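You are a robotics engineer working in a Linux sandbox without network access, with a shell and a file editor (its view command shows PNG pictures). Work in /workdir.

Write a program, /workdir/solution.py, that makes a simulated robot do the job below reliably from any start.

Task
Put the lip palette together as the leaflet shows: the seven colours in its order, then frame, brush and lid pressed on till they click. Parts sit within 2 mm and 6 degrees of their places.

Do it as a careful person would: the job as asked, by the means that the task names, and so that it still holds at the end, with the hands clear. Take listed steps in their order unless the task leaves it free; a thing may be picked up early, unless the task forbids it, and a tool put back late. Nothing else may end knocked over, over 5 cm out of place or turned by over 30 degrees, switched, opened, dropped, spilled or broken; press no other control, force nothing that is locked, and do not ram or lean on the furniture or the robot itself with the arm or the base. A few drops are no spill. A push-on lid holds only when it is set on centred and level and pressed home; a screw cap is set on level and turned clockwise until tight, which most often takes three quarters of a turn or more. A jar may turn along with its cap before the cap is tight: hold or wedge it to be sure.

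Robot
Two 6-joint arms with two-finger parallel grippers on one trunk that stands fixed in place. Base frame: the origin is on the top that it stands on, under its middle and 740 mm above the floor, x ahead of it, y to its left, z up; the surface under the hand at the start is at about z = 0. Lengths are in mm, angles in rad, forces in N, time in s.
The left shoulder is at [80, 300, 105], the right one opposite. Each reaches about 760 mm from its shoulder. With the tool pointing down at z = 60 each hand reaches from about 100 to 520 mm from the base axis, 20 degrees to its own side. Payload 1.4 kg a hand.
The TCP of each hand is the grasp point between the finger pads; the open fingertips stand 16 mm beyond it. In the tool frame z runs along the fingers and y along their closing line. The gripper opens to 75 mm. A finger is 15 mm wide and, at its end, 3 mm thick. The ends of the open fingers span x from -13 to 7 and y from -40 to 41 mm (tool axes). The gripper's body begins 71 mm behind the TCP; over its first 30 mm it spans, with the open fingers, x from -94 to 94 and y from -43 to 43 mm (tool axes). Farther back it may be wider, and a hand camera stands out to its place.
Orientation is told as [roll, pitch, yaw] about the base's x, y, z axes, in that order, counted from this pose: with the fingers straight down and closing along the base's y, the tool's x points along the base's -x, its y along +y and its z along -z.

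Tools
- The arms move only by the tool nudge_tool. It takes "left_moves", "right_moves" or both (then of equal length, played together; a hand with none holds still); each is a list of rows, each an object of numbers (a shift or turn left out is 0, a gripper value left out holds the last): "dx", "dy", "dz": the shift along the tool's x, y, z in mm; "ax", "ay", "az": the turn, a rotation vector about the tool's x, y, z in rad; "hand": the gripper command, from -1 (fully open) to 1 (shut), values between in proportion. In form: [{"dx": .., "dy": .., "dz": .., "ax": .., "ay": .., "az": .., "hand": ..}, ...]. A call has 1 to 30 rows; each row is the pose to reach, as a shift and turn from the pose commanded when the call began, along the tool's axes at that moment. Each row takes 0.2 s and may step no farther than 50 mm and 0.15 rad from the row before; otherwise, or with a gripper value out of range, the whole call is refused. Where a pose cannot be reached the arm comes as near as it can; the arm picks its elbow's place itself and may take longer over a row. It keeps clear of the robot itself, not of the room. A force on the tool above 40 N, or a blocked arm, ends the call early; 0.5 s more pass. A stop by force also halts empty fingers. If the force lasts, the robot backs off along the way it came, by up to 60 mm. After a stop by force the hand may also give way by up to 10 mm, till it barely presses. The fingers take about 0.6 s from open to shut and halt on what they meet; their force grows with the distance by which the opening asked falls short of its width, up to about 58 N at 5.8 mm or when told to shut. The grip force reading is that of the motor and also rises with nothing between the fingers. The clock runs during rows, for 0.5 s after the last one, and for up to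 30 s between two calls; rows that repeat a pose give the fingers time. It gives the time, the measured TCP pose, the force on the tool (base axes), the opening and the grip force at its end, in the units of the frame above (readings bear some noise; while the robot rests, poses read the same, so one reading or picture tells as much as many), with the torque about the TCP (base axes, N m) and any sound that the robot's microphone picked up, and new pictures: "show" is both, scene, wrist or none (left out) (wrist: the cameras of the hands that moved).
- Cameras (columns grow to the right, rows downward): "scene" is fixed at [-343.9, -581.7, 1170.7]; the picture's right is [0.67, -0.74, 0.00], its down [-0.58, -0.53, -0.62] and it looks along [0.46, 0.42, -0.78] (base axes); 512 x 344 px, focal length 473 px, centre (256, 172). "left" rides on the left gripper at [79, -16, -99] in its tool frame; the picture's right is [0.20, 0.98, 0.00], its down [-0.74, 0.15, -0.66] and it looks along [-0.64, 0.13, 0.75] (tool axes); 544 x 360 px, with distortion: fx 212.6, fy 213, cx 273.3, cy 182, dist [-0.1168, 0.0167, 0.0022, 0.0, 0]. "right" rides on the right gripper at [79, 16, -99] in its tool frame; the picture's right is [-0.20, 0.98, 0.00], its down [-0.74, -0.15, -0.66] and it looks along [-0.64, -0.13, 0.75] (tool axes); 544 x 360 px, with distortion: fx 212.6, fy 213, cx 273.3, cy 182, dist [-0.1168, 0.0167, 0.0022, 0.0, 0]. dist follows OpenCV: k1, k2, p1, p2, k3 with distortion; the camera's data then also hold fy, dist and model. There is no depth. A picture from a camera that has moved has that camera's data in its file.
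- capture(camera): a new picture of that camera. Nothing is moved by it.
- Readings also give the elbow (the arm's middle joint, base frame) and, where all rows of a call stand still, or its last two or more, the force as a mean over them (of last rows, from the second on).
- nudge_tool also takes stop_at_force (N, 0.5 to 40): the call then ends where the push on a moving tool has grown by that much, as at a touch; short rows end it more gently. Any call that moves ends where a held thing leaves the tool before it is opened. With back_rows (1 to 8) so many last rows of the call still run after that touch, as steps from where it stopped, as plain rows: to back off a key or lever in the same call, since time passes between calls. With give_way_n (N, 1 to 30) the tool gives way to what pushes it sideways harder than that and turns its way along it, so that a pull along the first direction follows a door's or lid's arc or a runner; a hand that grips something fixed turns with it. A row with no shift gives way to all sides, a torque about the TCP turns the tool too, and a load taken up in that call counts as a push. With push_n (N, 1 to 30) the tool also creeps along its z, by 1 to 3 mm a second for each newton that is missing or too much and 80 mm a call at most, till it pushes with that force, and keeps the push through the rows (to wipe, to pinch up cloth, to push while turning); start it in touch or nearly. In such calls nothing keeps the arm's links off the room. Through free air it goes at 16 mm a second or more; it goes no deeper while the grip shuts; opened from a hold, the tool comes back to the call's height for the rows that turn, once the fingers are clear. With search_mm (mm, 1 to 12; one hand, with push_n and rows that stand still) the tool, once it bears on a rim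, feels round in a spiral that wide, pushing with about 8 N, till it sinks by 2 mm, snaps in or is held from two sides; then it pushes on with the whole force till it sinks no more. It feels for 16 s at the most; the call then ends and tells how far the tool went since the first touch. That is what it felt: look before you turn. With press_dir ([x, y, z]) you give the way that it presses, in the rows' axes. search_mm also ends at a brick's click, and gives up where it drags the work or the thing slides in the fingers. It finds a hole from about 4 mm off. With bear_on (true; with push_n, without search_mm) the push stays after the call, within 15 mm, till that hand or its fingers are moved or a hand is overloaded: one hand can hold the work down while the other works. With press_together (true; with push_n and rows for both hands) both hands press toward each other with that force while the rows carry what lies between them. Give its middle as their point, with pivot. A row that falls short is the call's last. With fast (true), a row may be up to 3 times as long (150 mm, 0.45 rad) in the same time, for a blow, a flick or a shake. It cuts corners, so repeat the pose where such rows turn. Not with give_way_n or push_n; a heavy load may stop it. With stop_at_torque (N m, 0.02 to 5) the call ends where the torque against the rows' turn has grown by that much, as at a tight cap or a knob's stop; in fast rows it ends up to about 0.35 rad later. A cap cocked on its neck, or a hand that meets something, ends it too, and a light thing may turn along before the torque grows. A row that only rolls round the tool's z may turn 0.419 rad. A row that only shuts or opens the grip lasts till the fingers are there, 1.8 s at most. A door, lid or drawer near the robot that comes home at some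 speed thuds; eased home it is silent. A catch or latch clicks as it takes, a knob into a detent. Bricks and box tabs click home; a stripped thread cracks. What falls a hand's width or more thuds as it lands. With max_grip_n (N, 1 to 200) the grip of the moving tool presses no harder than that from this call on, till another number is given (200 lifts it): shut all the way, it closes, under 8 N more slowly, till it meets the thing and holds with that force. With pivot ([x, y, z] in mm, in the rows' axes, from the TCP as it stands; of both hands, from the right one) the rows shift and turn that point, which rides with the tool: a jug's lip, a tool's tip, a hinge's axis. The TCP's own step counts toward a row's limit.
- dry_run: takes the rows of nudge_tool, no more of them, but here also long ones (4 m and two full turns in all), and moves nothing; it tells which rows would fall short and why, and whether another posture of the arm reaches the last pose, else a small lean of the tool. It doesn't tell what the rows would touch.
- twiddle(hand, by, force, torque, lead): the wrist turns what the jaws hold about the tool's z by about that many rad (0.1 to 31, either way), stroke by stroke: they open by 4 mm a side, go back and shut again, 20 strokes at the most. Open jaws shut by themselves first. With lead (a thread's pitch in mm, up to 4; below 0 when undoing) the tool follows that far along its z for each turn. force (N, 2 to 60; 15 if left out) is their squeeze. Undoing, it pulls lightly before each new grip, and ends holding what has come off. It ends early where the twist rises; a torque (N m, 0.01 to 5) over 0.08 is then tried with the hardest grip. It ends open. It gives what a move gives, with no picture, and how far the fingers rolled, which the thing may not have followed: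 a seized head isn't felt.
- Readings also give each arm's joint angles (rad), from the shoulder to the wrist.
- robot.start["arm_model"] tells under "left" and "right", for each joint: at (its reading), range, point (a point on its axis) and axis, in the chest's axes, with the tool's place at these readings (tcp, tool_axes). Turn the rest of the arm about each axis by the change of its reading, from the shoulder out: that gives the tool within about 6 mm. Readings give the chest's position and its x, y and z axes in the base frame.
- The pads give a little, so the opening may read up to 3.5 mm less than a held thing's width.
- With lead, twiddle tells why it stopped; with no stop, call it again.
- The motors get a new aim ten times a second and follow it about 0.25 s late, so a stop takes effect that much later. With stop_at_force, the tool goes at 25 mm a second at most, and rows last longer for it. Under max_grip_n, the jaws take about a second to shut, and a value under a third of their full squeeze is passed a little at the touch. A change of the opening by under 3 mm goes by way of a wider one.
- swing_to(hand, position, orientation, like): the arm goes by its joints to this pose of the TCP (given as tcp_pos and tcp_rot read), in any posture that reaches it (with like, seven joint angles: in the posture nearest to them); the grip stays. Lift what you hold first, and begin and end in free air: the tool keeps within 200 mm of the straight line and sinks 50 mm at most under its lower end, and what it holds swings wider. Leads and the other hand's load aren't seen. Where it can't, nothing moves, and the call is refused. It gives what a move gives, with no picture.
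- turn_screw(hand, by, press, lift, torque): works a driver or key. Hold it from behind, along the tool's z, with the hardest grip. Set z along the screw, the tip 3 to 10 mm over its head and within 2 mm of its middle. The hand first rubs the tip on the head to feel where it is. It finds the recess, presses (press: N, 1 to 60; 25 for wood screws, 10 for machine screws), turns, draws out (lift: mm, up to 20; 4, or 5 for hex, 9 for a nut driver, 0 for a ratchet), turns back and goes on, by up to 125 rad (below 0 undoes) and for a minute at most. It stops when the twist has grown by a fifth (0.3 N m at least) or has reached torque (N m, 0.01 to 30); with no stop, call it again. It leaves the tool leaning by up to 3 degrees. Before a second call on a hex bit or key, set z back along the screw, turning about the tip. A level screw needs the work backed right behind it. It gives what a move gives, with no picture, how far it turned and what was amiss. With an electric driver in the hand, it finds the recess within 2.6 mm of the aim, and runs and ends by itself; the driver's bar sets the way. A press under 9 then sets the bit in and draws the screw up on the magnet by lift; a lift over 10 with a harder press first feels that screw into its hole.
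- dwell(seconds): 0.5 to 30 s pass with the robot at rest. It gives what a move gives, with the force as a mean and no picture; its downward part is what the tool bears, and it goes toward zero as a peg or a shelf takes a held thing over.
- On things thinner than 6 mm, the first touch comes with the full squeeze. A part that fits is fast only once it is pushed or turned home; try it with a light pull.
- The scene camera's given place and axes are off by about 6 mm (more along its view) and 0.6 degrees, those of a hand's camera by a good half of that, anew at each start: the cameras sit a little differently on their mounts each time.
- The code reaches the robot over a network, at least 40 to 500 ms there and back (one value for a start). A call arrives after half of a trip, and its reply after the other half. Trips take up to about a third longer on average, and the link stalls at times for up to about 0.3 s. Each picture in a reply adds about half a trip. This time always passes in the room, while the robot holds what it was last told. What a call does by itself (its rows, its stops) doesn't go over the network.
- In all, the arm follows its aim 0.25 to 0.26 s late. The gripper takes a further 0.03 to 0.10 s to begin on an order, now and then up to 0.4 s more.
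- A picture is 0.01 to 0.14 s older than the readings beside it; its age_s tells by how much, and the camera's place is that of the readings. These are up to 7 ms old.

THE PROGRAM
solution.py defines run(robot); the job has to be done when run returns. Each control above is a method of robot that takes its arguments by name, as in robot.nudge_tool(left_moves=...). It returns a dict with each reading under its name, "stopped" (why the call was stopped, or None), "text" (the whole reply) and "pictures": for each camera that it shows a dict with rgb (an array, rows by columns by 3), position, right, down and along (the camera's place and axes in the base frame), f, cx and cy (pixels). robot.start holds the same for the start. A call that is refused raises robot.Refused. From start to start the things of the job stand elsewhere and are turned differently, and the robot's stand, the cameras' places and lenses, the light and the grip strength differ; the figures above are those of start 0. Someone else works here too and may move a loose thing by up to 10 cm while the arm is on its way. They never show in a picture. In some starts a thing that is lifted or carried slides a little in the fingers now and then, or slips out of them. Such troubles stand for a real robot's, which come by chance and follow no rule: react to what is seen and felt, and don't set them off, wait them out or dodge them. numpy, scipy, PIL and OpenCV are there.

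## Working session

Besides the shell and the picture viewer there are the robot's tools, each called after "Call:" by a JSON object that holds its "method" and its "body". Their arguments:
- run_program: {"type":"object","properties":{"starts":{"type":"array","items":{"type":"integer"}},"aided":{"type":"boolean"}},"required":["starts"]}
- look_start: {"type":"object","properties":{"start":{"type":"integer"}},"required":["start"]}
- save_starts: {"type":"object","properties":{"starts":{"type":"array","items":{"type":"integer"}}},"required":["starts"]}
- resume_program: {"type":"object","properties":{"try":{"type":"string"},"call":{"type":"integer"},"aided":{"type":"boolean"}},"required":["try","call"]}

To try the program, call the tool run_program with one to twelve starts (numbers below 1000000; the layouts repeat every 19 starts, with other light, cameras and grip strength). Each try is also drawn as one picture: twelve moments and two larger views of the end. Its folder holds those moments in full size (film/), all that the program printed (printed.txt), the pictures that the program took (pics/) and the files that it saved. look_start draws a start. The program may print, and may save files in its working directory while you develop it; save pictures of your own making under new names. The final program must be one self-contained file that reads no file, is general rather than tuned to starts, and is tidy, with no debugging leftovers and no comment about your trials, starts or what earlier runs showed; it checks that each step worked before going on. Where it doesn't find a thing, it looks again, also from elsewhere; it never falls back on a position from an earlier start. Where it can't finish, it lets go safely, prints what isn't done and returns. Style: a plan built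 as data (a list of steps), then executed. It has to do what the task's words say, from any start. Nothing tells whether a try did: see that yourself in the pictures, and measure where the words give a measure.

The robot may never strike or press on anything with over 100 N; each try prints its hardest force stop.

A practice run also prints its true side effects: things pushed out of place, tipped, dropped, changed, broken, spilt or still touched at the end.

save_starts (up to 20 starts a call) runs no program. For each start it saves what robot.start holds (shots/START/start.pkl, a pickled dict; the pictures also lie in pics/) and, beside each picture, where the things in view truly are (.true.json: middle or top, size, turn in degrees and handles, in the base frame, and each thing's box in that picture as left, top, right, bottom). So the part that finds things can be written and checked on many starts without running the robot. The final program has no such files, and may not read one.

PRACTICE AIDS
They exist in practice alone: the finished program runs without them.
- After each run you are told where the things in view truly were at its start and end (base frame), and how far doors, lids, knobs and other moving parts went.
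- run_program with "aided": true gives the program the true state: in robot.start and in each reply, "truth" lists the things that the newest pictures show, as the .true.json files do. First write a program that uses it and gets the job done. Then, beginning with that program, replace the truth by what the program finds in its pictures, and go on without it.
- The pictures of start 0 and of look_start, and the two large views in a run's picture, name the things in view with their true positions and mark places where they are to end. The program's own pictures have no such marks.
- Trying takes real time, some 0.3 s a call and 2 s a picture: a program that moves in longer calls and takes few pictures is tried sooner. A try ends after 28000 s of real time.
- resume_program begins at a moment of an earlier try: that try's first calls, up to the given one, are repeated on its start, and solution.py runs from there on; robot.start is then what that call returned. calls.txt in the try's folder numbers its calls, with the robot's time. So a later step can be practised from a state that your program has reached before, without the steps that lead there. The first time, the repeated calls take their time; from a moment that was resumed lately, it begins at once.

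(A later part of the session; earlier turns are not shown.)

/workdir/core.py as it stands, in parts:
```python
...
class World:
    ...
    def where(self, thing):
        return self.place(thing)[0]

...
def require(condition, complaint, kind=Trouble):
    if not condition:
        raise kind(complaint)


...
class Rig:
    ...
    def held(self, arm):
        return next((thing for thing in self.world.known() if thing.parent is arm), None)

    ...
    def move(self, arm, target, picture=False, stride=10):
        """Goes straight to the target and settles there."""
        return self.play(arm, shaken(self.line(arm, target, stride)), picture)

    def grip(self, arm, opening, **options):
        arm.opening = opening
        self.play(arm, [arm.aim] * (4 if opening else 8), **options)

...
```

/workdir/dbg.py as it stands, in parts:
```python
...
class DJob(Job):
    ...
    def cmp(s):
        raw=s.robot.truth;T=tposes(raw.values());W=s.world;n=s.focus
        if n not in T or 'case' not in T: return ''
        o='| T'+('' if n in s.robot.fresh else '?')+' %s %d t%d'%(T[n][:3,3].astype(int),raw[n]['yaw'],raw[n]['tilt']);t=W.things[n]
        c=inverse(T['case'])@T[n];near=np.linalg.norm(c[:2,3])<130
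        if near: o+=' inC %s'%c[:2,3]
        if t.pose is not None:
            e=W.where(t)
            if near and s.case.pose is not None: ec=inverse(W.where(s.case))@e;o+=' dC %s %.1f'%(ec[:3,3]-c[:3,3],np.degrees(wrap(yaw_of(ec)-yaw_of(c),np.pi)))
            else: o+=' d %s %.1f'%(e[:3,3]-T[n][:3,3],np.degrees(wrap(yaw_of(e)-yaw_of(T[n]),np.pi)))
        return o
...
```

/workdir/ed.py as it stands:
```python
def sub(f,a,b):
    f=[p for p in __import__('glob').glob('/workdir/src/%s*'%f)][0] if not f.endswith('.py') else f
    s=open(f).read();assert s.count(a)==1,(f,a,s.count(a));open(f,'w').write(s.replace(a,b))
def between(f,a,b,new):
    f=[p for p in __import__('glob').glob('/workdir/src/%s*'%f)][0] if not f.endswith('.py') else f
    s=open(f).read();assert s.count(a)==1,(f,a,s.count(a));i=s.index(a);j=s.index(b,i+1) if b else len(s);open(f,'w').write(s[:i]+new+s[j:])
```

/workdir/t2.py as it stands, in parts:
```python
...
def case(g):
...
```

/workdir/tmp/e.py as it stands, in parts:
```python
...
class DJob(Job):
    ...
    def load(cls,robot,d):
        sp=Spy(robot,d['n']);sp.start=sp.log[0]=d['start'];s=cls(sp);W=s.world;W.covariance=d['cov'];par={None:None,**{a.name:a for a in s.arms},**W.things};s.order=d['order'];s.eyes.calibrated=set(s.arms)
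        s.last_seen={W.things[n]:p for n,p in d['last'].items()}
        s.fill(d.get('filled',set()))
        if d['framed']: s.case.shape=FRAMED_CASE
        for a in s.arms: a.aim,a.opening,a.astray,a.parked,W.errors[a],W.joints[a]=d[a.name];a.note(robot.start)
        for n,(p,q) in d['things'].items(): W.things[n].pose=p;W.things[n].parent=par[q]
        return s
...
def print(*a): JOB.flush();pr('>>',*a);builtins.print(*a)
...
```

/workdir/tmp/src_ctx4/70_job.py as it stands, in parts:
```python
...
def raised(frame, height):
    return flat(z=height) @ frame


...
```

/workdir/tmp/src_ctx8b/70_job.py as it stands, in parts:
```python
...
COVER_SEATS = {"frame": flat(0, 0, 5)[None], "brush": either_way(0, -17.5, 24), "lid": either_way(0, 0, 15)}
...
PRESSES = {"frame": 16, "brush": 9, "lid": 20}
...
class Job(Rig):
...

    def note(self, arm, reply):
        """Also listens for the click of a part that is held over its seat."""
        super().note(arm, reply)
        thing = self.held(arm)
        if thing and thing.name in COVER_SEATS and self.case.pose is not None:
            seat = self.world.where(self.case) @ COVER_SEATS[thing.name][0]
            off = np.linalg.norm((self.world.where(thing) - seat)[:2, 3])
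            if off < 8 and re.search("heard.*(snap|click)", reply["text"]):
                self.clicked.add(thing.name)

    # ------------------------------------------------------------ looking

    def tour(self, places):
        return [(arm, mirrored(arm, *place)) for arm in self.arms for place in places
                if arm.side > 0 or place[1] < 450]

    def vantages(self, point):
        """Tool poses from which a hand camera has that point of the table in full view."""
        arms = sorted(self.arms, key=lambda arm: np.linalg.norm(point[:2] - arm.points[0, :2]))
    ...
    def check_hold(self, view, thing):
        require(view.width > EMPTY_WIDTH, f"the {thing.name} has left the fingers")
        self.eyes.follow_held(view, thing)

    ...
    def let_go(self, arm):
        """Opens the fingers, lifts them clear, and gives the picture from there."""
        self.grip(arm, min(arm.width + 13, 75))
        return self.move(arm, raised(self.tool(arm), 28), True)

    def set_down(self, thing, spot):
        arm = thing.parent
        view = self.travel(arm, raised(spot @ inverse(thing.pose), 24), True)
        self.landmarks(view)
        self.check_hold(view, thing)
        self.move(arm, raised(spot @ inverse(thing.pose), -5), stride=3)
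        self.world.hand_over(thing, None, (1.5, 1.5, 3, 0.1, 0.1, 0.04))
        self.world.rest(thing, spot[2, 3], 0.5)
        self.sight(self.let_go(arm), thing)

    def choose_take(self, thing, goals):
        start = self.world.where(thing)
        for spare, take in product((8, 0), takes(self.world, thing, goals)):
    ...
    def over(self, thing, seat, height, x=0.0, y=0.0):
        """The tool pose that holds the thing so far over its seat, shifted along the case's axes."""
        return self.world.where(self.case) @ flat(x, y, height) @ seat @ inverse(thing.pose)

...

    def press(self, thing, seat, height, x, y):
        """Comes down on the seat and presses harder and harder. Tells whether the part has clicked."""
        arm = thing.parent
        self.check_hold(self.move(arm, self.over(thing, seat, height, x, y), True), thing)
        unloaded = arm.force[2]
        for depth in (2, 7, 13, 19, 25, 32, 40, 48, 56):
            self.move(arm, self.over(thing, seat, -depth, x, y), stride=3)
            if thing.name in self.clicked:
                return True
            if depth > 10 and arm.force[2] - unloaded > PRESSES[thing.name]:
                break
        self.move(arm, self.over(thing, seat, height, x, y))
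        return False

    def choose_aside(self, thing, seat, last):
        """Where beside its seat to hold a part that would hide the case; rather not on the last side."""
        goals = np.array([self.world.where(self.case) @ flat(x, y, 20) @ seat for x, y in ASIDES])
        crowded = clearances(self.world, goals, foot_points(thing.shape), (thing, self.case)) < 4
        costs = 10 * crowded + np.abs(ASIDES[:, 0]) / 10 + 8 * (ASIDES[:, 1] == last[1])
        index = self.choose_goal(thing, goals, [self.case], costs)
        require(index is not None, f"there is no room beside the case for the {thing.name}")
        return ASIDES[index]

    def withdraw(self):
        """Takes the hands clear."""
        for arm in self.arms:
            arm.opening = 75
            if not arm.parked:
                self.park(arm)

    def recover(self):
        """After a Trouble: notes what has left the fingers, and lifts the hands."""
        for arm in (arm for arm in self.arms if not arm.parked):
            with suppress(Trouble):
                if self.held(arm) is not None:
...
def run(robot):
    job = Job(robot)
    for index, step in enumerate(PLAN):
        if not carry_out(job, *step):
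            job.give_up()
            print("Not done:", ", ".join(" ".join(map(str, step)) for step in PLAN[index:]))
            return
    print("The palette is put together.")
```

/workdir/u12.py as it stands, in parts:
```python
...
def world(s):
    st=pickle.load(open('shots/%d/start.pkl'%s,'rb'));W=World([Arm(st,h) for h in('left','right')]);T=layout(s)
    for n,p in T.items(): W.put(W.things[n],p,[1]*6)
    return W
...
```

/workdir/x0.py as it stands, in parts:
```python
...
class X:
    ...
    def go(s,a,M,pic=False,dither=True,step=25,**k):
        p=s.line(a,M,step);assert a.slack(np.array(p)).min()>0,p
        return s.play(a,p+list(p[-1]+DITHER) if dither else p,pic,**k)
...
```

```bash
cd /workdir && tail -26 runs/035_start108/out.txt | sed -e "s/\.0//g" | cut -c1-170
```

```text
   ALLOWS right [ 196.6 -147.5   53.2] lean 01 (0,) True
155 r nuP [ 196.  -148.2   58.1] Fz-1 w58  lid:0.80/63 cas:0.67/109 | T [ 218 -150   41] -5 t0 inC [ -0.1 -68.3] dC [-0.6 -0.1 -0.8] 0.1
156 r nuP [ 195.6 -147.7   51.7] Fz-1 w58  lid:0.81/63 cas:0.67/107 | T [ 217 -149   34] -5 t0 inC [ -1.1 -67.4] dC [ 0.1 -0.6 -0.7] -0
157 r nuP [201.8 -80.7  51.7] Fz-1 w58  lid:0.86/63 | T [224 -83  34] -5 t0 inC [ 0.1 -1. ] dC [-0.8  0.4 -0.6] 0.1
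158 r nu [201.8 -80.9  33.4] Fz1 w58  | T [224 -83  16] -5 t0 inC [ 0.1 -1. ] dC [-0.6  0.3 -0.8] -0.1
       down {'c': ([0, 9], 0), 'f': ([5, 25], 0), 'b': ([18, 31], 12), 'l': ([16, 33], 0)} F [-1.1 -0.6  1.4]
159 r nu [201.8 -80.9  32.5] Fz0 w71  | T [224 -83  16] -5 t0 inC [ 0.1 -1. ] dC [-0.6  0.3 -1.6] -0
       open {'c': ([0, 9], 0), 'f': ([5, 25], 0), 'b': ([18, 31], 12), 'l': ([16, 33], 0)} F [-1.5 -0.6  0.5]
160 r nu [201.8 -81.6  57. ] Fz-2 w71  | T [224 -83  16] -5 t0 inC [ 0.1 -1. ] dC [-0.6 -0.5 22.8] -0.1
161 r nu [202.  -81.3  57. ] Fz-0 w0  | T [224 -83  16] -5 t0 inC [ 0.1 -1. ] dC [-0.4 -0.2 22.9] -0.1
162 r nu [202.5 -81.   48.9] Fz4 w0  | T [224 -83  16] -5 t0 inC [ 0.1 -1. ] dC [ 0.1  0.2 14.8] -0.2
       d0 {'c': ([0, 9], 0), 'f': ([5, 25], 0), 'b': ([18, 31], 12), 'l': ([16, 33], 0)} F [-1.  -0.1  4.2]
163 r nu [202.1 -80.2  49. ] Fz7 w0  | T [224 -82  16] -5 t0 inC [0. 0.] dC [-0.2  0.  14.9] -0.1
       d5 {'c': ([0, 9], 0), 'f': ([5, 25], 0), 'b': ([18, 31], 12), 'l': ([16, 33], 0)} F [1.5 0.7 7. ]
164 r nu [201.8 -80.2  48.3] Fz11 w0  | T [224 -82  16] -5 t0 inC [0. 0.] dC [-0.5  0.1 14.3] -0.1
       d10 {'c': ([0, 9], 0), 'f': ([5, 25], 0), 'b': ([18, 31], 12), 'l': ([16, 33], 0)} F [ 1.6  0.4 10.8]
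165 r nu [202.  -80.2  47.3] Fz13 w0  heard: snap, pop | T [224 -82  15] -5 t0 inC [0. 0.] dC [-0.2  0.2 14.3] 0
       d15 {'c': ([0, 9], 0), 'f': ([5, 25], 0), 'b': ([19, 28], 11), 'l': ([15, 32], 0)} F [ 0.3 -1.3 13.4]
166 r nu [201.7 -81.1  62.9] Fz1 w0  | T [224 -82  15] -5 t0 inC [0. 0.] dC [-0.7 -0.9 29.7] 0.1
       up {'c': ([0, 9], 0), 'f': ([5, 25], 0), 'b': ([19, 28], 11), 'l': ([15, 32], 0)} F [ 0.7 -0.2  0.6]
None
== step 13 ('withdraw',) after call 167 t83 
168 r nu [ 297.  -510.8  120.1] Fz0 w75  | T [224 -82  15] -5 t0 inC [0. 0.]
169 r nu [ 210.4 -589.4  129.3] Fz1 w75  | T [224 -82  15] -5 t0 inC [0. 0.]
>> The palette is put together.
end t92
```

```bash
cd /workdir && cat > tmp/bz.py <<'E'
import pickle,glob,sys
for d in sorted(sum((glob.glob('/workdir/runs/%s*'%p) for p in sys.argv[1:]),[])):
    try: L=pickle.load(open(d+'/log.pkl','rb'))
    except Exception as e: continue
    o=[]
    def z(r,n): return next((tuple(int(v) for v in t['foot_top_z']) for t in r.get('truth',[]) if n in t['name']),None)
    for i,r in enumerate(L):
        if 'snap' in str(r.get('heard')):
            h='right' if 'right_moves' in r['call'][1] else 'left'
            w=r[h+'_width'];kind='B' if 3<w<10 else 'F' if 10<w<57.4 else 'L'
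            if kind=='B': o.append('B@%d %s'%(i,[z(L[j],'brush') for j in range(i-2,min(i+5,len(L)))]))
            if kind=='F': o.append('F %s'%(z(L[min(i+4,len(L)-1)],'frame'),))
            if kind=='L': o.append('L br%s->%s lid%s->%s'%(z(L[i-1],'brush'),z(L[-1],'brush'),z(L[i-1],'lid'),z(L[-1],'lid')))
    print(d[-12:],*o,'POP' if any('pop' in str(x.get('heard')) for x in L) else '')
E
python3 tmp/bz.py 025 026 028_start5 029 | sed 's/, /,/g'
```

```text
/025_start26 F (5,25) B@170 [(42,54),(25,37),(18,30),(18,30),(18,30),(18,30),None] L br(18,30)->(18,30) lid(16,33)->(15,32) 
/025_start27 
/025_start28 
/025_start29 F None B@141 [(43,54),(25,36),(18,30),(19,29),(18,30),(18,30),None] L br(18,30)->(18,30) lid(15,34)->(15,32) 
/025_start30 F (5,25) B@147 [(45,56),(26,38),(18,30),(18,30),(18,30),(18,30),(18,30)] L br(18,30)->(18,30) lid(15,34)->(15,32) 
/025_start32 F (5,25) B@142 [(45,55),(26,36),(19,29),(19,29),(19,29),(19,29),(19,29)] L br(19,29)->(19,29) lid(15,33)->(15,32) 
/025_start33 F (5,25) 
/025_start34 F (5,25) B@157 [(46,56),(26,37),(18,30),(18,30),(18,30),(18,30),(18,30)] L br(18,30)->(18,30) lid(15,36)->(15,32) 
/025_start36 F (5,25) B@170 [(46,56),(29,39),(19,29),(19,29),(19,29),(19,29),(19,29)] L br(19,29)->(19,29) lid(16,33)->(15,32) 
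/025_start37 F (5,25) B@136 [(43,55),(25,38),(18,31),(18,31),(18,30),(18,30),(18,30)] L br(18,30)->(19,28) lid(16,33)->(15,32) POP
/025_start54 F (5,25) B@211 [(43,53),(27,37),(18,29),(19,29),(19,29),(19,29),(19,29)] L br(19,29)->(19,29) lid(16,34)->(15,32) 
/026_start27 F None B@154 [(44,55),(25,37),(18,30),(18,30),(18,30),(18,30),None] L br(18,30)->(18,30) lid(15,34)->(15,32) 
/026_start28 F None B@153 [(43,54),(25,37),(18,30),(18,30),(18,30),(18,30),None] L br(18,30)->(18,30) lid(16,33)->(15,32) 
/026_start33 F (5,25) B@143 [(42,52),(28,39),(18,29),(19,29),(18,29),(18,29),(18,29)] L br(18,29)->(18,29) lid(15,34)->(15,32) 
/026_start36 F (5,25) B@136 [(46,56),(30,40),(18,29),(18,29),(19,29),(19,29),(19,29)] L br(19,29)->(19,29) lid(16,33)->(15,32) 
/028_start57 F None B@230 [(43,54),(25,38),(18,31),(18,31),(18,31),(18,31),(18,31)] L br(18,31)->(19,28) lid(15,36)->(15,32) POP
/028_start58 F (5,25) B@374 [(44,57),(25,39),(18,31),(18,31),(18,31),(18,31),(18,31)] L br(18,31)->(19,28) lid(15,35)->(15,32) POP
029_start100 F (5,25) B@141 [(27,38),(27,39),(18,30),(18,30),(18,30),(18,30),(18,30)] L br(18,30)->(18,30) lid(15,35)->(15,32) 
029_start101 F (5,25) B@152 [(27,37),(27,38),(19,29),(19,29),(19,29),(19,29),(19,29)] L br(19,29)->(19,29) lid(21,42)->(15,32) 
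029_start102 F (5,25) B@159 [(27,38),(26,38),(18,30),(18,30),(18,30),(18,30),None] L br(18,30)->(18,30) lid(15,34)->(15,32) 
029_start103 F None B@163 [(25,37),(24,36),(18,30),(18,30),(18,30),(18,30),None] L br(18,30)->(18,30) lid(15,34)->(15,32) 
029_start104 F None B@157 [(25,37),(25,37),(18,30),(18,30),(18,30),(18,30),None] L br(18,30)->(18,30) lid(16,33)->(15,32) 
029_start105 F None B@150 [(26,39),(24,37),(18,31),(18,31),(18,31),(18,31),None] L br(17,32)->(19,28) lid(15,35)->(15,32) POP
029_start106 F (5,25) B@145 [(26,38),(26,38),(18,30),(18,30),(18,29),(18,29),(18,29)] L br(19,30)->(18,29) lid(16,35)->(15,32) 
029_start107 F (5,25) B@173 [(25,37),(24,36),(18,30),(18,30),(18,30),(18,30),(18,30)] L br(18,30)->(18,30) lid(16,33)->(15,32) 
029_start108 F (5,25) B@144 [(26,38),(25,38),(18,31),(18,31),(18,31),(18,31),(18,31)] L br(18,31)->(19,28) lid(16,33)->(15,32) POP
029_start109 F (5,25) B@133 [(28,37),(28,38),(19,29),(19,29),(19,29),(19,29),(19,29)] L br(19,29)->(19,29) lid(16,34)->(15,32) 
029_start110 F (5,25) B@161 [(28,38),(26,37),(18,30),(18,29),(18,30),(18,30),(18,30)] L br(18,30)->(18,30) lid(15,35)->(15,32) 
/029_start64 F (5,25) B@164 [(25,37),(25,37),(18,31),(18,30),(18,31),(18,31),None] L br(18,31)->(18,30) lid(16,33)->(15,32) 
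```

```bash
cd /workdir; cat ed.py; python3 - <<'P'
from ed import *
between('70','    def note(self, arm, reply):','    # ------------------------------------------------------------ looking','''    def note(self, arm, reply):
        """Also listens for the click of a part over its seat, and for the pop of a catch that lets go."""
        super().note(arm, reply)
        thing = self.held(arm)
        for sound in re.findall("snap|click|pop", reply.get("heard") or ""):
            if sound == "pop":
                self.clicked.discard("brush" if "brush" in self.clicked else "frame")
            elif thing and thing.name in COVER_SEATS and self.case.pose is not None:
                seat = self.world.where(self.case) @ COVER_SEATS[thing.name][0]
                if np.linalg.norm((self.world.where(thing) - seat)[:2, 3]) < 8:
                    self.clicked.add(thing.name)

''')
between('70','    def press(self, thing, seat, height, x, y):','    def choose_aside(','''    def press(self, thing, seat, height, x, y):
        """Tries the part at that shift from its seat, and tells whether it has clicked."""
        arm = thing.parent
        self.check_hold(self.move(arm, self.over(thing, seat, height, x, y), True), thing)
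        seated = self.over(thing, seat, 0, x, y)
        (self.tamp if thing.name == "brush" else self.bear_down)(thing, seated)
        if thing.name not in self.clicked:
            self.move(arm, raised(seated, height))
        return thing.name in self.clicked

    def bear_down(self, thing, touching):
        """Presses harder and harder from that tool pose on, till the part clicks or should have."""
        arm = thing.parent
        unloaded = arm.force[2]
        for depth in (2, 7, 13, 19, 25, 32, 40, 48, 56):
            if thing.name in self.clicked or depth > 13 and arm.force[2] - unloaded > PRESSES[thing.name]:
                return
            self.move(arm, raised(touching, -depth), stride=3)

    def tamp(self, brush, seated):
        """Lets the brush settle in its clips, presses it with shut fingertips, and retakes it if loose.

        Pressed in the grip it could click in with one end high, and the lid would lever it out.
        """
        arm = brush.parent
        for height, opening in ((2.5, 22), (14, 0)):
            self.move(arm, raised(seated, height), stride=3)
            self.grip(arm, opening)
        self.bear_down(brush, raised(seated, 7))
        for height, opening in ((14, 22), (0, 0)) if brush.name not in self.clicked else ():
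            self.move(arm, raised(seated, height), stride=3)
            self.grip(arm, opening)

''')
sub('70','''            self.let_go(arm)

    def press_home''','''            self.let_go(arm)
        require(name in self.clicked, f"the {name} has come loose again")

    def press_home''')
sub('70','''    print("The palette is put together.")''','''    loose = " and ".join(sorted(set(COVER_SEATS) - job.clicked))
    print(f"Not done: a catch has let go, likely of the {loose}" if loose else "The palette is put together.")''')
P
sed -i "s/inC %s'%c\[:2,3\]/inC %s z%s'%(c[:2,3],raw[n]['foot_top_z'])/" dbg.py; ./mk.sh "('029_start108',11)"; grep -n "def press_on" -A14 src/70_job.py
```

```text
def sub(f,a,b):
    f=[p for p in __import__('glob').glob('/workdir/src/%s*'%f)][0] if not f.endswith('.py') else f
    s=open(f).read();assert s.count(a)==1,(f,a,s.count(a));open(f,'w').write(s.replace(a,b))
def between(f,a,b,new):
    f=[p for p in __import__('glob').glob('/workdir/src/%s*'%f)][0] if not f.endswith('.py') else f
    s=open(f).read();assert s.count(a)==1,(f,a,s.count(a));i=s.index(a);j=s.index(b,i+1) if b else len(s);open(f,'w').write(s[:i]+new+s[j:])
297:    def press_on(self, name):
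298-        """Sets the frame, the brush or the lid on the case; from its click on it counts as part of it."""
299-        thing = self.things[name]
300-        if name not in self.clicked:
301-            self.press_home(thing)
302-        arm, self.case.shape = thing.parent, FRAMED_CASE
303-        self.world.loosen(self.case, (1.5, 1.5, 0, 0, 0, 0.01))
304-        if arm is not None:
305-            self.forget(thing)
306-            self.move(arm, self.tool(arm))
307-            self.let_go(arm)
308-        require(name in self.clicked, f"the {name} has come loose again")
309-
310-    def press_home(self, thing):
311-        """Takes aim from either side of the case in turn, and tries round that aim till the part clicks."""
```

Call:
{"method": "resume_program", "body": {"try": "029_start108", "call": 134, "aided": true}}

```text
start 108: the program ran to its end; ended at 651 s after 35 calls; force stops 0; side effects: none; picture: runs/036_start108/film.png
truly, at the start (base frame, mm): palette case middle [224.0, -82.0, 5.0], turned -5.0 degrees; beige colour pan middle [428.0, 193.0, 12.0], turned 44.0 degrees; gold colour pan middle [253.0, 276.0, 7.0], turned -152.0 degrees; orange colour pan middle [189.0, 160.0, 7.0], turned 50.0 degrees; pink colour pan middle [286.0, 332.0, 7.0], turned -95.0 degrees; red colour pan middle [422.0, 133.0, 12.0], turned 78.0 degrees; purple colour pan middle [330.0, 217.0, 12.0], turned 95.0 degrees; brown colour pan middle [420.0, -226.0, 7.0], turned 5.0 degrees; palette frame middle [221.0, -196.0, 10.0], turned -163.0 degrees; lip brush middle [383.0, -406.0, 19.0], turned -84.0 degrees; clear palette lid middle [310.0, -413.0, 13.0], turned -84.0 degrees; cover tray middle [296.0, -415.0, 10.0], turned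 -84.0 degrees; refill tray middle [345.0, 135.0, 5.0], turned -90.0 degrees; palette leaflet middle [615.0, -129.0, 133.0], turned -90.0 degrees
truly, at the end (base frame, mm): beige colour pan middle [144.0, -70.0, 12.0], turned -5.0 degrees; gold colour pan middle [171.0, -72.0, 12.0], turned 175.0 degrees; orange colour pan middle [198.0, -74.0, 12.0], turned -5.0 degrees; pink colour pan middle [225.0, -77.0, 12.0], turned 175.0 degrees; red colour pan middle [252.0, -79.0, 12.0], turned -5.0 degrees; purple colour pan middle [279.0, -81.0, 12.0], turned 175.0 degrees; brown colour pan middle [306.0, -84.0, 12.0], turned -5.0 degrees; palette frame middle [224.0, -82.0, 15.0], turned -5.0 degrees; lip brush middle [223.0, -100.0, 24.0], turned -5.0 degrees; clear palette lid middle [224.0, -82.0, 24.0], turned -5.0 degrees; cover tray middle [296.0, -415.0, 10.0], turned -84.0 degrees
The palette is put together.
```

```bash
cd /workdir && tail -38 runs/036_start108/out.txt | sed -e "s/\.0\b//g" | cut -c1-170; python3 tmp/bz.py 036
```

```text
137 r nuP [ 382.  -407.6   44.1] Fz0 w23  bru:0.69/60 
138 r nu [ 381.5 -406.5   31.3] Fz-0 w23  
139 r nu [ 382.7 -407.1   32.4] Fz1 w7  
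140 r nuP [ 382.6 -406.2   57.5] Fz-0 w7  bru:0.83/35 
141 r nuP [222.9 -99.8  62.5] Fz-0 w7  bru:0.74/35 cas:0.69/117 
142 r nuP [ 222.  -101.2   44.5] Fz-2 w7  bru:0.62/35 cas:0.66/111 
143 r nuP [ 222.9 -100.7   45. ] Fz-1 w7  bru:0.62/35 
144 r nu [ 222.9 -100.    38.2] Fz1 w7  heard: snap 
145 r nu [ 222.8 -100.    38.2] Fz-0 w21  
146 r nu [ 222.9 -100.4   48.9] Fz0 w21  
147 r nu [ 222.9 -100.1   49.6] Fz-0 w0  
148 r nu [ 223.1 -100.1   49.3] Fz1 w0  
149 r nu [ 223. -100.   49.] Fz1 w13  
150 r nuP [ 222.8 -100.7   76.2] Fz-0 w13  
== step 12 ('press_on', 'lid') after call 150 t69 
   PICK lid right lean 0.00 o 73 at [21.2 -0.  19.5]
151 r nu [ 306.8 -392.    68.4] Fz-1 w75  
152 r nuP [ 306.9 -392.2   68.5] Fz0 w75  lid:0.78/73 
153 r nuP [ 307.  -391.5   42.3] Fz0 w75  lid:0.79/74 
154 r nu [ 307.1 -392.1   23.3] Fz-0 w75  
155 r nu [ 307.3 -391.8   23.3] Fz1 w58  
156 r nuP [ 306.8 -391.4   47.3] Fz-1 w58  lid:0.78/65 
   ALLOWS right [ 195.8 -147.4   54.4] lean 0.00 (0,) True
158 r nuP [ 195.7 -148.2   58.3] Fz-1 w58  lid:0.82/65 cas:0.68/110 | T [ 219 -150   40] -5 t0 inC [  0.9 -68.2] z[40, 58] dC [-0.7 -0.5 -1. ] -0.2
159 r nuP [ 195.3 -147.1   53.5] Fz-1 w58  lid:0.79/65 cas:0.67/108 | T [ 218 -149   35] -5 t0 inC [ -0.1 -67.3] z[35, 52] dC [-0.3 -0.4 -1.3] -0.2
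160 r nuP [201.9 -80.4  53.1] Fz-1 w58  lid:0.84/65 | T [224 -82  34] -5 t0 inC [0. 0.] z[34, 51] dC [ 0.4 -0.5 -0.6] 0
161 r nu [201.2 -80.   34.6] Fz1 w58  | T [224 -82  16] -5 t0 inC [0. 0.] z[16, 33] dC [-0.3 -0.1 -0.9] -0.2
162 r nu [201.6 -80.3  34.4] Fz5 w58  | T [224 -82  16] -5 t0 inC [0. 0.] z[16, 33] dC [ 0.1 -0.3 -1.2] -0.2
163 r nu [200.7 -80.1  33.7] Fz9 w58  | T [224 -82  16] -5 t0 inC [0. 0.] z[16, 33] dC [-0.8 -0.2 -1.9] -0.1
164 r nu [201.8 -80.4  32.9] Fz13 w58  heard: snap | T [224 -82  15] -5 t0 inC [0. 0.] z[15, 32]
165 r nu [202.1 -80.7  33.7] Fz2 w58  | T [224 -82  15] -5 t0 inC [0. 0.] z[15, 32]
166 r nu [201.7 -80.5  33.7] Fz0 w71  heard: pop | T [224 -82  15] -5 t0 inC [0. 0.] z[15, 32]
167 r nuP [202.  -81.2  60.7] Fz-0 w71  | T [224 -82  15] -5 t0 inC [0. 0.] z[15, 32]
== step 13 ('withdraw',) after call 167 t148 
168 r nu [ 299.6 -510.3  118.7] Fz-2 w75  | T [224 -82  15] -5 t0 inC [0. 0.] z[15, 32]
169 r nu [ 210.7 -590.2  129.1] Fz-1 w75  | T [224 -82  15] -5 t0 inC [0. 0.] z[15, 32]
>> The palette is put together.
end t157
036_start108 B@144 [(25, 36), (25, 37), (18, 31), (18, 31), (18, 31), (18, 31), (18, 31)] L br(18, 31)->(19, 28) lid(16, 33)->(15, 32) POP
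```

```bash
cd /workdir && cat > tmp/bz2.py <<'E'
import pickle,glob,sys
import numpy as np
sys.path.insert(0,'/workdir')
for d in sorted(sum((glob.glob('/workdir/runs/%s*'%p) for p in sys.argv[1:]),[])):
    try: L=pickle.load(open(d+'/log.pkl','rb'))
    except Exception as e: continue
    def z(r,n): return next(('%d(%d)'%(t['foot_top_z'][1]-t['foot_top_z'][0],t['tilt']) for t in r.get('truth',[]) if n in t['name']),'-')
    for i,r in enumerate(L):
        if 'snap' in str(r.get('heard')):
            h='right' if 'right_moves' in r['call'][1] else 'left'
            w=r[h+'_width']
            if 3<w<10:
                j=i
                while not (h+'_width' in L[j] and L[j][h+'_width']>15): j-=1
                ln=[l for l in open(d+'/out.txt') if l.startswith('%d '%(i-1))]
                print(d[-8:],h[0],[z(L[k],'brush') for k in range(j-1,i+2)][:12],ln[0].split('dC')[-1].strip() if ln else '')
E
python3 tmp/bz2.py 025 026 028_start5 029 | sed "s/'//g"; python3 - <<'P'
import json,glob
for s in (0,1,2):
    for t in json.load(open(glob.glob('/workdir/shots/%d/pics/*scene*.true.json'%s)[0])) if isinstance(json.load(open(glob.glob('/workdir/shots/%d/pics/*scene*.true.json'%s)[0])),list) else json.load(open(glob.glob('/workdir/shots/%d/pics/*scene*.true.json'%s)[0]))['things']:
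        if 'brush' in t['name']: print(t)
P
sed -n 1,228p src/55_eyes.py
```

```text
_start26 r [10(11), 10(11), 9(13), 10(13), 11(13), 12(13), 12(13), 12(13), 12(13)] [ 0.3 -0.4  2.4] -1.2
_start29 r [10(11), 10(11), 10(13), 10(13), -, 11(13), 11(13), 12(13), 10(13)] [-0.5 -0.4  2.1] -1.2
_start30 r [10(11), 10(11), 10(12), 10(12), 11(12), 11(12), 12(12), 12(12), 12(12)] [-0.8 -0.2  2.7] 0.0
_start32 r [10(11), 10(11), 10(10), 10(11), 10(10), 10(11), 10(11), 10(10)] [0.6 0.2 2.8] -1.1
_start34 r [10(11), 10(11), 9(13), 10(13), 22(12), 10(13), 11(13), 12(13), 12(13)] [-0.1 -0.1  1.1] -0.1
_start36 l [10(11), 10(11), 10(12), 9(12), 20(12), 10(12), 10(12), 10(12), 10(12)] [-1.  -0.3  0.6] -0.1
_start37 r [10(11), 10(11), 10(12), 10(12), 12(12), 12(12), 13(12), 13(12), 13(12)] [1.  0.3 2.9] -0.0
_start54 l [10(11), 10(11), 10(11), 9(11), 10(11), 10(11), 11(11), 10(11)] [ 1.  -0.2  2.5] -0.0
_start27 r [10(11), 10(11), 10(15), 10(15), -, 11(15), 11(15), 12(15), 12(15), 12(15)] [-0.5 -0.6  3. ] -0.1
_start28 r [10(11), 10(11), 10(11), 9(11), -, 10(11), 11(11), 12(11), 12(11), 12(11)] [0.4 0.2 2.4] 0.1
_start33 r [10(11), 10(11), 10(11), 10(11), 20(11), 10(11), 11(11), 11(11), 10(11)] [ 1.2 -0.3  0. ] -0.1
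_start36 l [10(11), 10(11), 10(18), 11(17), 21(17), 10(17), 10(17), 11(17), 11(17)] [ 0.1 -0.9 -0.9] 0.7
_start57 r [10(169), 10(169), 10(168), 9(168), -, 11(168), 13(168), 13(168), 13(168)] [-0.5 -0.6  1.8] -0.2
_start58 r [10(17), 10(17), 10(13), 10(14), 13(14), 14(14), 13(14), 13(14)] [-1.  -0.3  0.4] -0.1
start100 r [10(11), 10(11), 9(12), 10(12), 10(12), 11(12), 12(12), 12(12), 12(12)] [1.6 0.2 1.4] -0.1
start101 r [10(11), 10(11), 10(11), 10(11), 10(11), 10(11), 11(11), 10(11), 10(11)] [2.  0.9 1.8] 0.1
start102 r [10(11), 10(11), 9(12), 10(12), 11(12), 11(12), 11(12), 12(12), 12(12), 12(12)] [-0.7 -0.5  1.9] -1.0
start103 r [10(11), 10(11), 9(12), 9(12), -, 11(12), 10(12), 12(12), 12(12), 12(12), 12(12)] [-0.2 -1.8  3.4] -1.0
start104 r [10(11), 10(11), 10(12), 9(13), -, 11(12), 13(13), 12(13), 12(13), 12(13), 12(13)] [0.8 0.8 3.4] -0.2
start105 r [10(11), 10(11), 9(12), 9(12), -, 12(12), 13(12), 13(12), 13(13), 13(13)] [-1.6 -1.9  2.2] 0.0
start106 r [10(11), 10(11), 10(11), 10(12), 11(11), 12(12), 12(12), 12(11), 12(11)] [-0.8 -0.7  1.7] -1.0
start107 r [10(11), 10(11), 10(12), 10(12), 11(12), 11(12), 12(12), 12(12), 12(12), 12(12)] [-0.5 -0.2  3. ] -1.0
start108 r [10(11), 10(11), 9(11), 9(11), 11(11), 12(11), 13(11), 13(11), 13(11)] [0.1 0.4 0.9] 0.1
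start109 r [10(11), 10(11), 10(11), 10(11), 19(11), 10(11), 9(11), 10(11), 10(11), 10(11)] [ 1.  -0.7  0. ] -0.1
start110 r [10(11), 10(11), 10(12), 10(12), 20(11), 10(12), 10(12), 11(12), 12(12), 11(12)] [ 0.1 -0.4  1.8] 0.8
_start64 r [10(11), 10(11), 10(13), 10(13), 11(13), 11(13), 12(13), 12(13), 13(13), 12(13)] [ 0.1 -1.2  2.9] -0.0
{'name': 'lip brush', 'centre': [438.0, -334.0, 19.0], 'size': [150.0, 8.0, 8.0], 'yaw': -96.0, 'tilt': 11, 'foot_top_z': [14.0, 24.0], 'box': [352, 204, 392, 237]}
{'name': 'lip brush', 'centre': [436.0, -301.0, 19.0], 'size': [150.0, 8.0, 8.0], 'yaw': -80.0, 'tilt': 11, 'foot_top_z': [14.0, 24.0]}
{'name': 'lip brush', 'centre': [411.0, -306.0, 19.0], 'size': [150.0, 8.0, 8.0], 'yaw': -73.0, 'tilt': 11, 'foot_top_z': [14.0, 24.0], 'box': [386, 148, 445, 153]}
# ---------------------------------------------------------------- finding things

Sighting = namedtuple("Sighting", "worth view fit frame")
WORK_AREA = (40, -520), (560, 760)
SEARCH_SLACK = np.diag([0.7, 0.7, 0.7, 0.003, 0.003, 0.003]) ** 2
BRUSH_HEIGHTS = (3.7, 14.0)
LEVEL = 0.002
IN_HANDS_SHADE = 165
PAN_TOP = grid(np.linspace(-6, 6, 5), np.linspace(-10, 10, 7), 14)
# How far a held thing may creep between two pictures, and how far it may slide.
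CREEP, SLIDE = (0.1, 0.1, 0.6, 0, 0.005, 0), (4, 0.8, 5, 0.02, 0.1, 0.02)
PAN_SLIDE = (0.6, 0.6, 5, 0.01, 0.01, 0.01)


def convincing(fit, least=0.45):
    return fit is not None and fit.count >= 14 and fit.quality >= least and fit.merit >= 3


def beats(rival, fit):
    return fit is None or rival.merit > 1.15 * fit.merit + 3


def top_costs(view, frame):
    """How badly a pan's top matches each colour, or None if it does not show."""
    colours, shown = view.colours(frame, PAN_TOP)
    return colour_costs(np.median(colours[shown], 0)) if shown.sum() >= 6 else None


def off_colour(view, thing, fit):
    """How much the colour of what was fitted speaks against its being this thing."""
    if thing.parent is not None:
        return 0
    if thing.shape.reddish is not None:
        colours, shown = view.colours(fit.pose, thing.shape.reddish)
        return 30 * (shown.sum() > 3 and np.median(colours[shown][:, 1]) < 0.45)
    if thing.name not in COLOURS or np.linalg.norm(fit.pose[:3, 3]) < IN_HANDS_SHADE:
        return 0
    costs = top_costs(view, fit.pose)
    return costs[thing.name] + 3 * (costs[thing.name] - min(costs.values())) if costs else 10


def shows_pan(view, frame, colour):
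    """Whether the top of a pan of that colour shows at a pose given in the camera's axes."""
    colours, shown = view.colours(frame, PAN_TOP)
    if shown.mean() < 0.8 or np.linalg.norm(frame[:3, 3]) > 300:
        return False
    costs = top_costs(view, frame)
    return (colours[shown][:, 1] > 0.42).mean() > 0.85 and costs[colour] < min(min(costs.values()) + 2, 30)


class Eyes:
    """Turns pictures into knowledge of the world."""

    def __init__(self, world):
        self.world, self.calibrated = world, set()

    def take(self, arm, picture):
        """Makes a View; an arm's first one also tells how its camera sits toward its fingers."""
        view, world = View(picture, arm, arm.joints, arm.width), self.world
        if arm not in self.calibrated:
            hand = world.tool(arm, arm.joints)
            guess, _, covariance = world.expect(view, hand)
            fit = view.locate(finger_shape(arm.camera_side, arm.width), guess, covariance)
            if convincing(fit):
                world.take_in(view, hand, fit)
                self.calibrated.add(arm)
        view.hide_gripper(world.expect(view, world.tool(arm, arm.joints))[0])
        return view

    def camera(self, view):
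        self.world.moved(view.arm, view.joints)
        return self.world.camera(view.arm, view.joints)[0]

    def fit(self, view, thing, slack=SEARCH_SLACK):
        """Fits a thing round where it is believed to be. Gives the Fit and how unexpected it is."""
        world = self.world
        guess, _, covariance = world.expect(view, world.place(thing))
        if np.linalg.norm(guess[:3, 3]) > 270 + thing.shape.half.max():
            return None, np.inf
        shape = thing.shape.in_hand if thing.parent else thing.shape
        fit = view.locate(shape, guess, covariance + slack, world.blockers(view, thing))
        if not convincing(fit, 0.35) or off_colour(view, thing, fit) > 25:
            return fit, np.inf
        miss = step_between(guess, fit.pose) + fit.step
        return fit, miss @ np.linalg.solve(covariance + fit.covariance, miss)

    def track(self, view, thing):
        """The thing's Fit if the picture bears out where it is believed to be, else None."""
        fit, surprise = self.fit(view, thing)
        if surprise >= 25 and fit is not None and fit.count >= 14:
            view.missed.add(thing)
        return fit if surprise < 25 else None

    def follow(self, view, things):
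        self.camera(view)
        for thing in things:
            fit = None if thing in view.seen else self.track(view, thing)
            if fit is not None:
                self.accept(view, thing, fit)

    def accept(self, view, thing, fit):
        self.world.take_in(view, self.world.place(thing), fit)
        view.seen.add(thing)
        view.missed.discard(thing)

    def footing(self, thing, frame):
        """The height of a thing that lies at this place, and how unsure its height and tilt are."""
        height, level = 0.0, True
        foot = apply(frame, foot_points(thing.shape) * (0.8, 0.8, 1))
        for other in self.world.known() if thing.name not in TRAYS + ("leaflet",) else ():
            if other is not thing and other.name in TRAYS + ("case",):
                spots = apply(inverse(self.world.where(other)), foot)[:, :2]
                over = (np.abs(spots) < other.shape.half).all(1)
                tops = [high[2] - 2 for low, high in other.shape.bulk if box_distance(spots, low[:2], high[:2]).min() < 0]
                if tops:
                    height = max(height, TRAY_FLOOR if other.name in TRAYS else max(tops))
                    level = level and other.name in TRAYS and over.all()
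        if thing.name == "brush":
            return height + np.mean(BRUSH_HEIGHTS), 6.0, LEVEL if level else 0.06
        return (height, 0.4, LEVEL) if level else (height, 5.0, 0.1)

    def lies_level(self, thing):
        return self.footing(thing, self.world.where(thing))[2] == LEVEL

    def possible(self, view, thing, near, frame):
        """Whether the thing may lie there: in the work area, near its old place, not where another is."""
        point = frame[:2, 3]
        if (point < WORK_AREA[0]).any() or (point > WORK_AREA[1]).any():
            return False
        away = None if near is None else np.linalg.norm(point - near[:2])
        if near is not None and away > 160:
            return False
        for other in set(self.world.known()) - view.missed - {thing}:
            on_tray = (other.name in TRAYS) != (thing.name in TRAYS) and thing.name != "leaflet"
            on_case = other.name == "case" and near is not None and away < 45
            if not (on_tray or on_case or other.parent):
                relative = inverse(frame) @ self.world.where(other)
                if thing.shape.covers(relative) or other.shape.covers(inverse(relative)):
                    return False
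        return True

    def try_place(self, view, thing, frame):
        """Fits the thing at a place that this very picture suggested."""
        world = self.world
        height, unsure, tilt = self.footing(thing, frame)
        eye = self.camera(view)[:3, 3]
        frame = pose(frame[:3, :3], eye + (frame[:3, 3] - eye) * (height - eye[2]) / (frame[2, 3] - eye[2]))
        guess, _, covariance = world.expect(view, (frame, np.zeros((6, world.size))))
        ray, kept = inverse(guess)[:3, 3], np.diag([0.0, 0, 0, 1, 1, 0])
        kept[:3, 2] = ray / ray[2]
        covariance = kept @ (covariance + np.diag([0, 0, unsure, tilt, tilt, 0]) ** 2) @ kept.T
        along = 3 + thing.shape.half / 25
        covariance += np.diag([*along, 0.3, 0.002, 0.002, thing.shape.yaw_doubt]) ** 2
        fit = view.locate(thing.shape, guess, covariance, world.blockers(view, thing))
        if not convincing(fit, thing.shape.least):
            return None
        level = np.linalg.inv(np.linalg.inv(fit.covariance)[np.ix_((0, 1, 5), (0, 1, 5))])
        return fit if np.sqrt(np.diag(level)[:2].max()) < 2.2 + 3 * thing.shape.noise[0] else None

    def search(self, views, thing, near=None):
        """The best sighting of the thing in these pictures, or None."""
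        height, sightings = {"brush": 12, "frame": 3, "lid": 3}.get(thing.name, 0), []
        found = [lead for view in views for lead in leads(view, self.camera(view), thing, height,
                                                          partial(self.possible, view, thing, near))]
        found.sort(key=lambda lead: -lead.score)
        for lead, mistake in product(found[:3 + len(views) // 3], thing.shape.mistakes):
            fit = self.try_place(lead.view, thing, lead.frame @ mistake)
            if fit is not None and off_colour(lead.view, thing, fit) < 18:
                sightings.append(Sighting(fit.merit - off_colour(lead.view, thing, fit), lead.view, fit,
                                          self.camera(lead.view) @ fit.pose))

        def backing(one):
            alike = [other for other in sightings if np.linalg.norm((other.frame - one.frame)[:2, 3]) < 9]
            views = {other.view: max(other.worth, 0) for other in sorted(alike, key=lambda other: other.worth)}
            return one.worth + sum(worth for view, worth in views.items() if view is not one.view) / 2

        return max(sightings, key=backing, default=None)

    def adopt(self, thing, sighting):
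        """Believes a sighting, whatever was known of the thing before."""
        frame = self.camera(sighting.view) @ sighting.fit.pose
        height, unsure, tilt = self.footing(thing, frame)
        self.world.put(thing, flat(*frame[:2, 3], height, yaw_of(frame)), (60, 60, unsure, tilt, tilt, 0.5))
        self.accept(sighting.view, thing, sighting.fit)

    def discover(self, views, things, near=None, plainly=False):
        """Searches the pictures for those of the things whose places are not known."""
        for thing in things:
            sighting = self.search(views, thing, near) if thing.pose is None else None
            if sighting is not None and sighting.fit.quality >= thing.shape.least + plainly * thing.shape.margin:
                self.adopt(thing, sighting)
                for view in views:
                    self.follow(view, [thing])

    def sort_pans(self, views):
        """Deals the colours out anew among the pans, as suits all the pictures best."""
        pans, names = [self.world.things[name] for name in COLOURS], list(COLOURS)
        totals = -np.eye(len(pans))
        for view, (pan, total) in product(views, zip(pans, totals)):
            fit = pan.pose is not None and self.try_place(view, pan, self.world.where(pan))
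            if costs := fit and top_costs(view, fit.pose):
                total += np.minimum(list(costs.values()), 30)
        for pan, column in zip(pans, linear_sum_assignment(totals)[1]):
            pan.name, self.world.things[names[column]] = names[column], pan

    def confirm(self, view, thing):
        """Whether a lying thing shows in the picture, where it was or, having been moved, nearby."""
        fit, rival = self.track(view, thing), None
        if fit is None or self.lies_level(thing):
            rival = self.search([view], thing, self.world.where(thing)[:3, 3])
        if rival is not None and beats(rival.fit, fit):
            self.adopt(thing, rival)
        elif fit is not None:
            self.accept(view, thing, fit)
        return thing in view.seen

    def follow_held(self, view, thing):
        """Takes in how a held thing sits in the fingers; it may have slid."""
        self.camera(view)
        self.world.loosen(thing, CREEP)
        slide = np.array(PAN_SLIDE if thing.name in COLOURS else SLIDE)
        fit, surprise = self.fit(view, thing)
        rival, rival_surprise = self.fit(view, thing, np.diag(slide) ** 2 + SEARCH_SLACK)
        if rival_surprise < np.inf and (surprise == np.inf or beats(rival, fit)):
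            fit, surprise = rival, rival_surprise
        if surprise < np.inf:
            self.world.loosen(thing, slide * (surprise > 9))
            self.accept(view, thing, fit)
```

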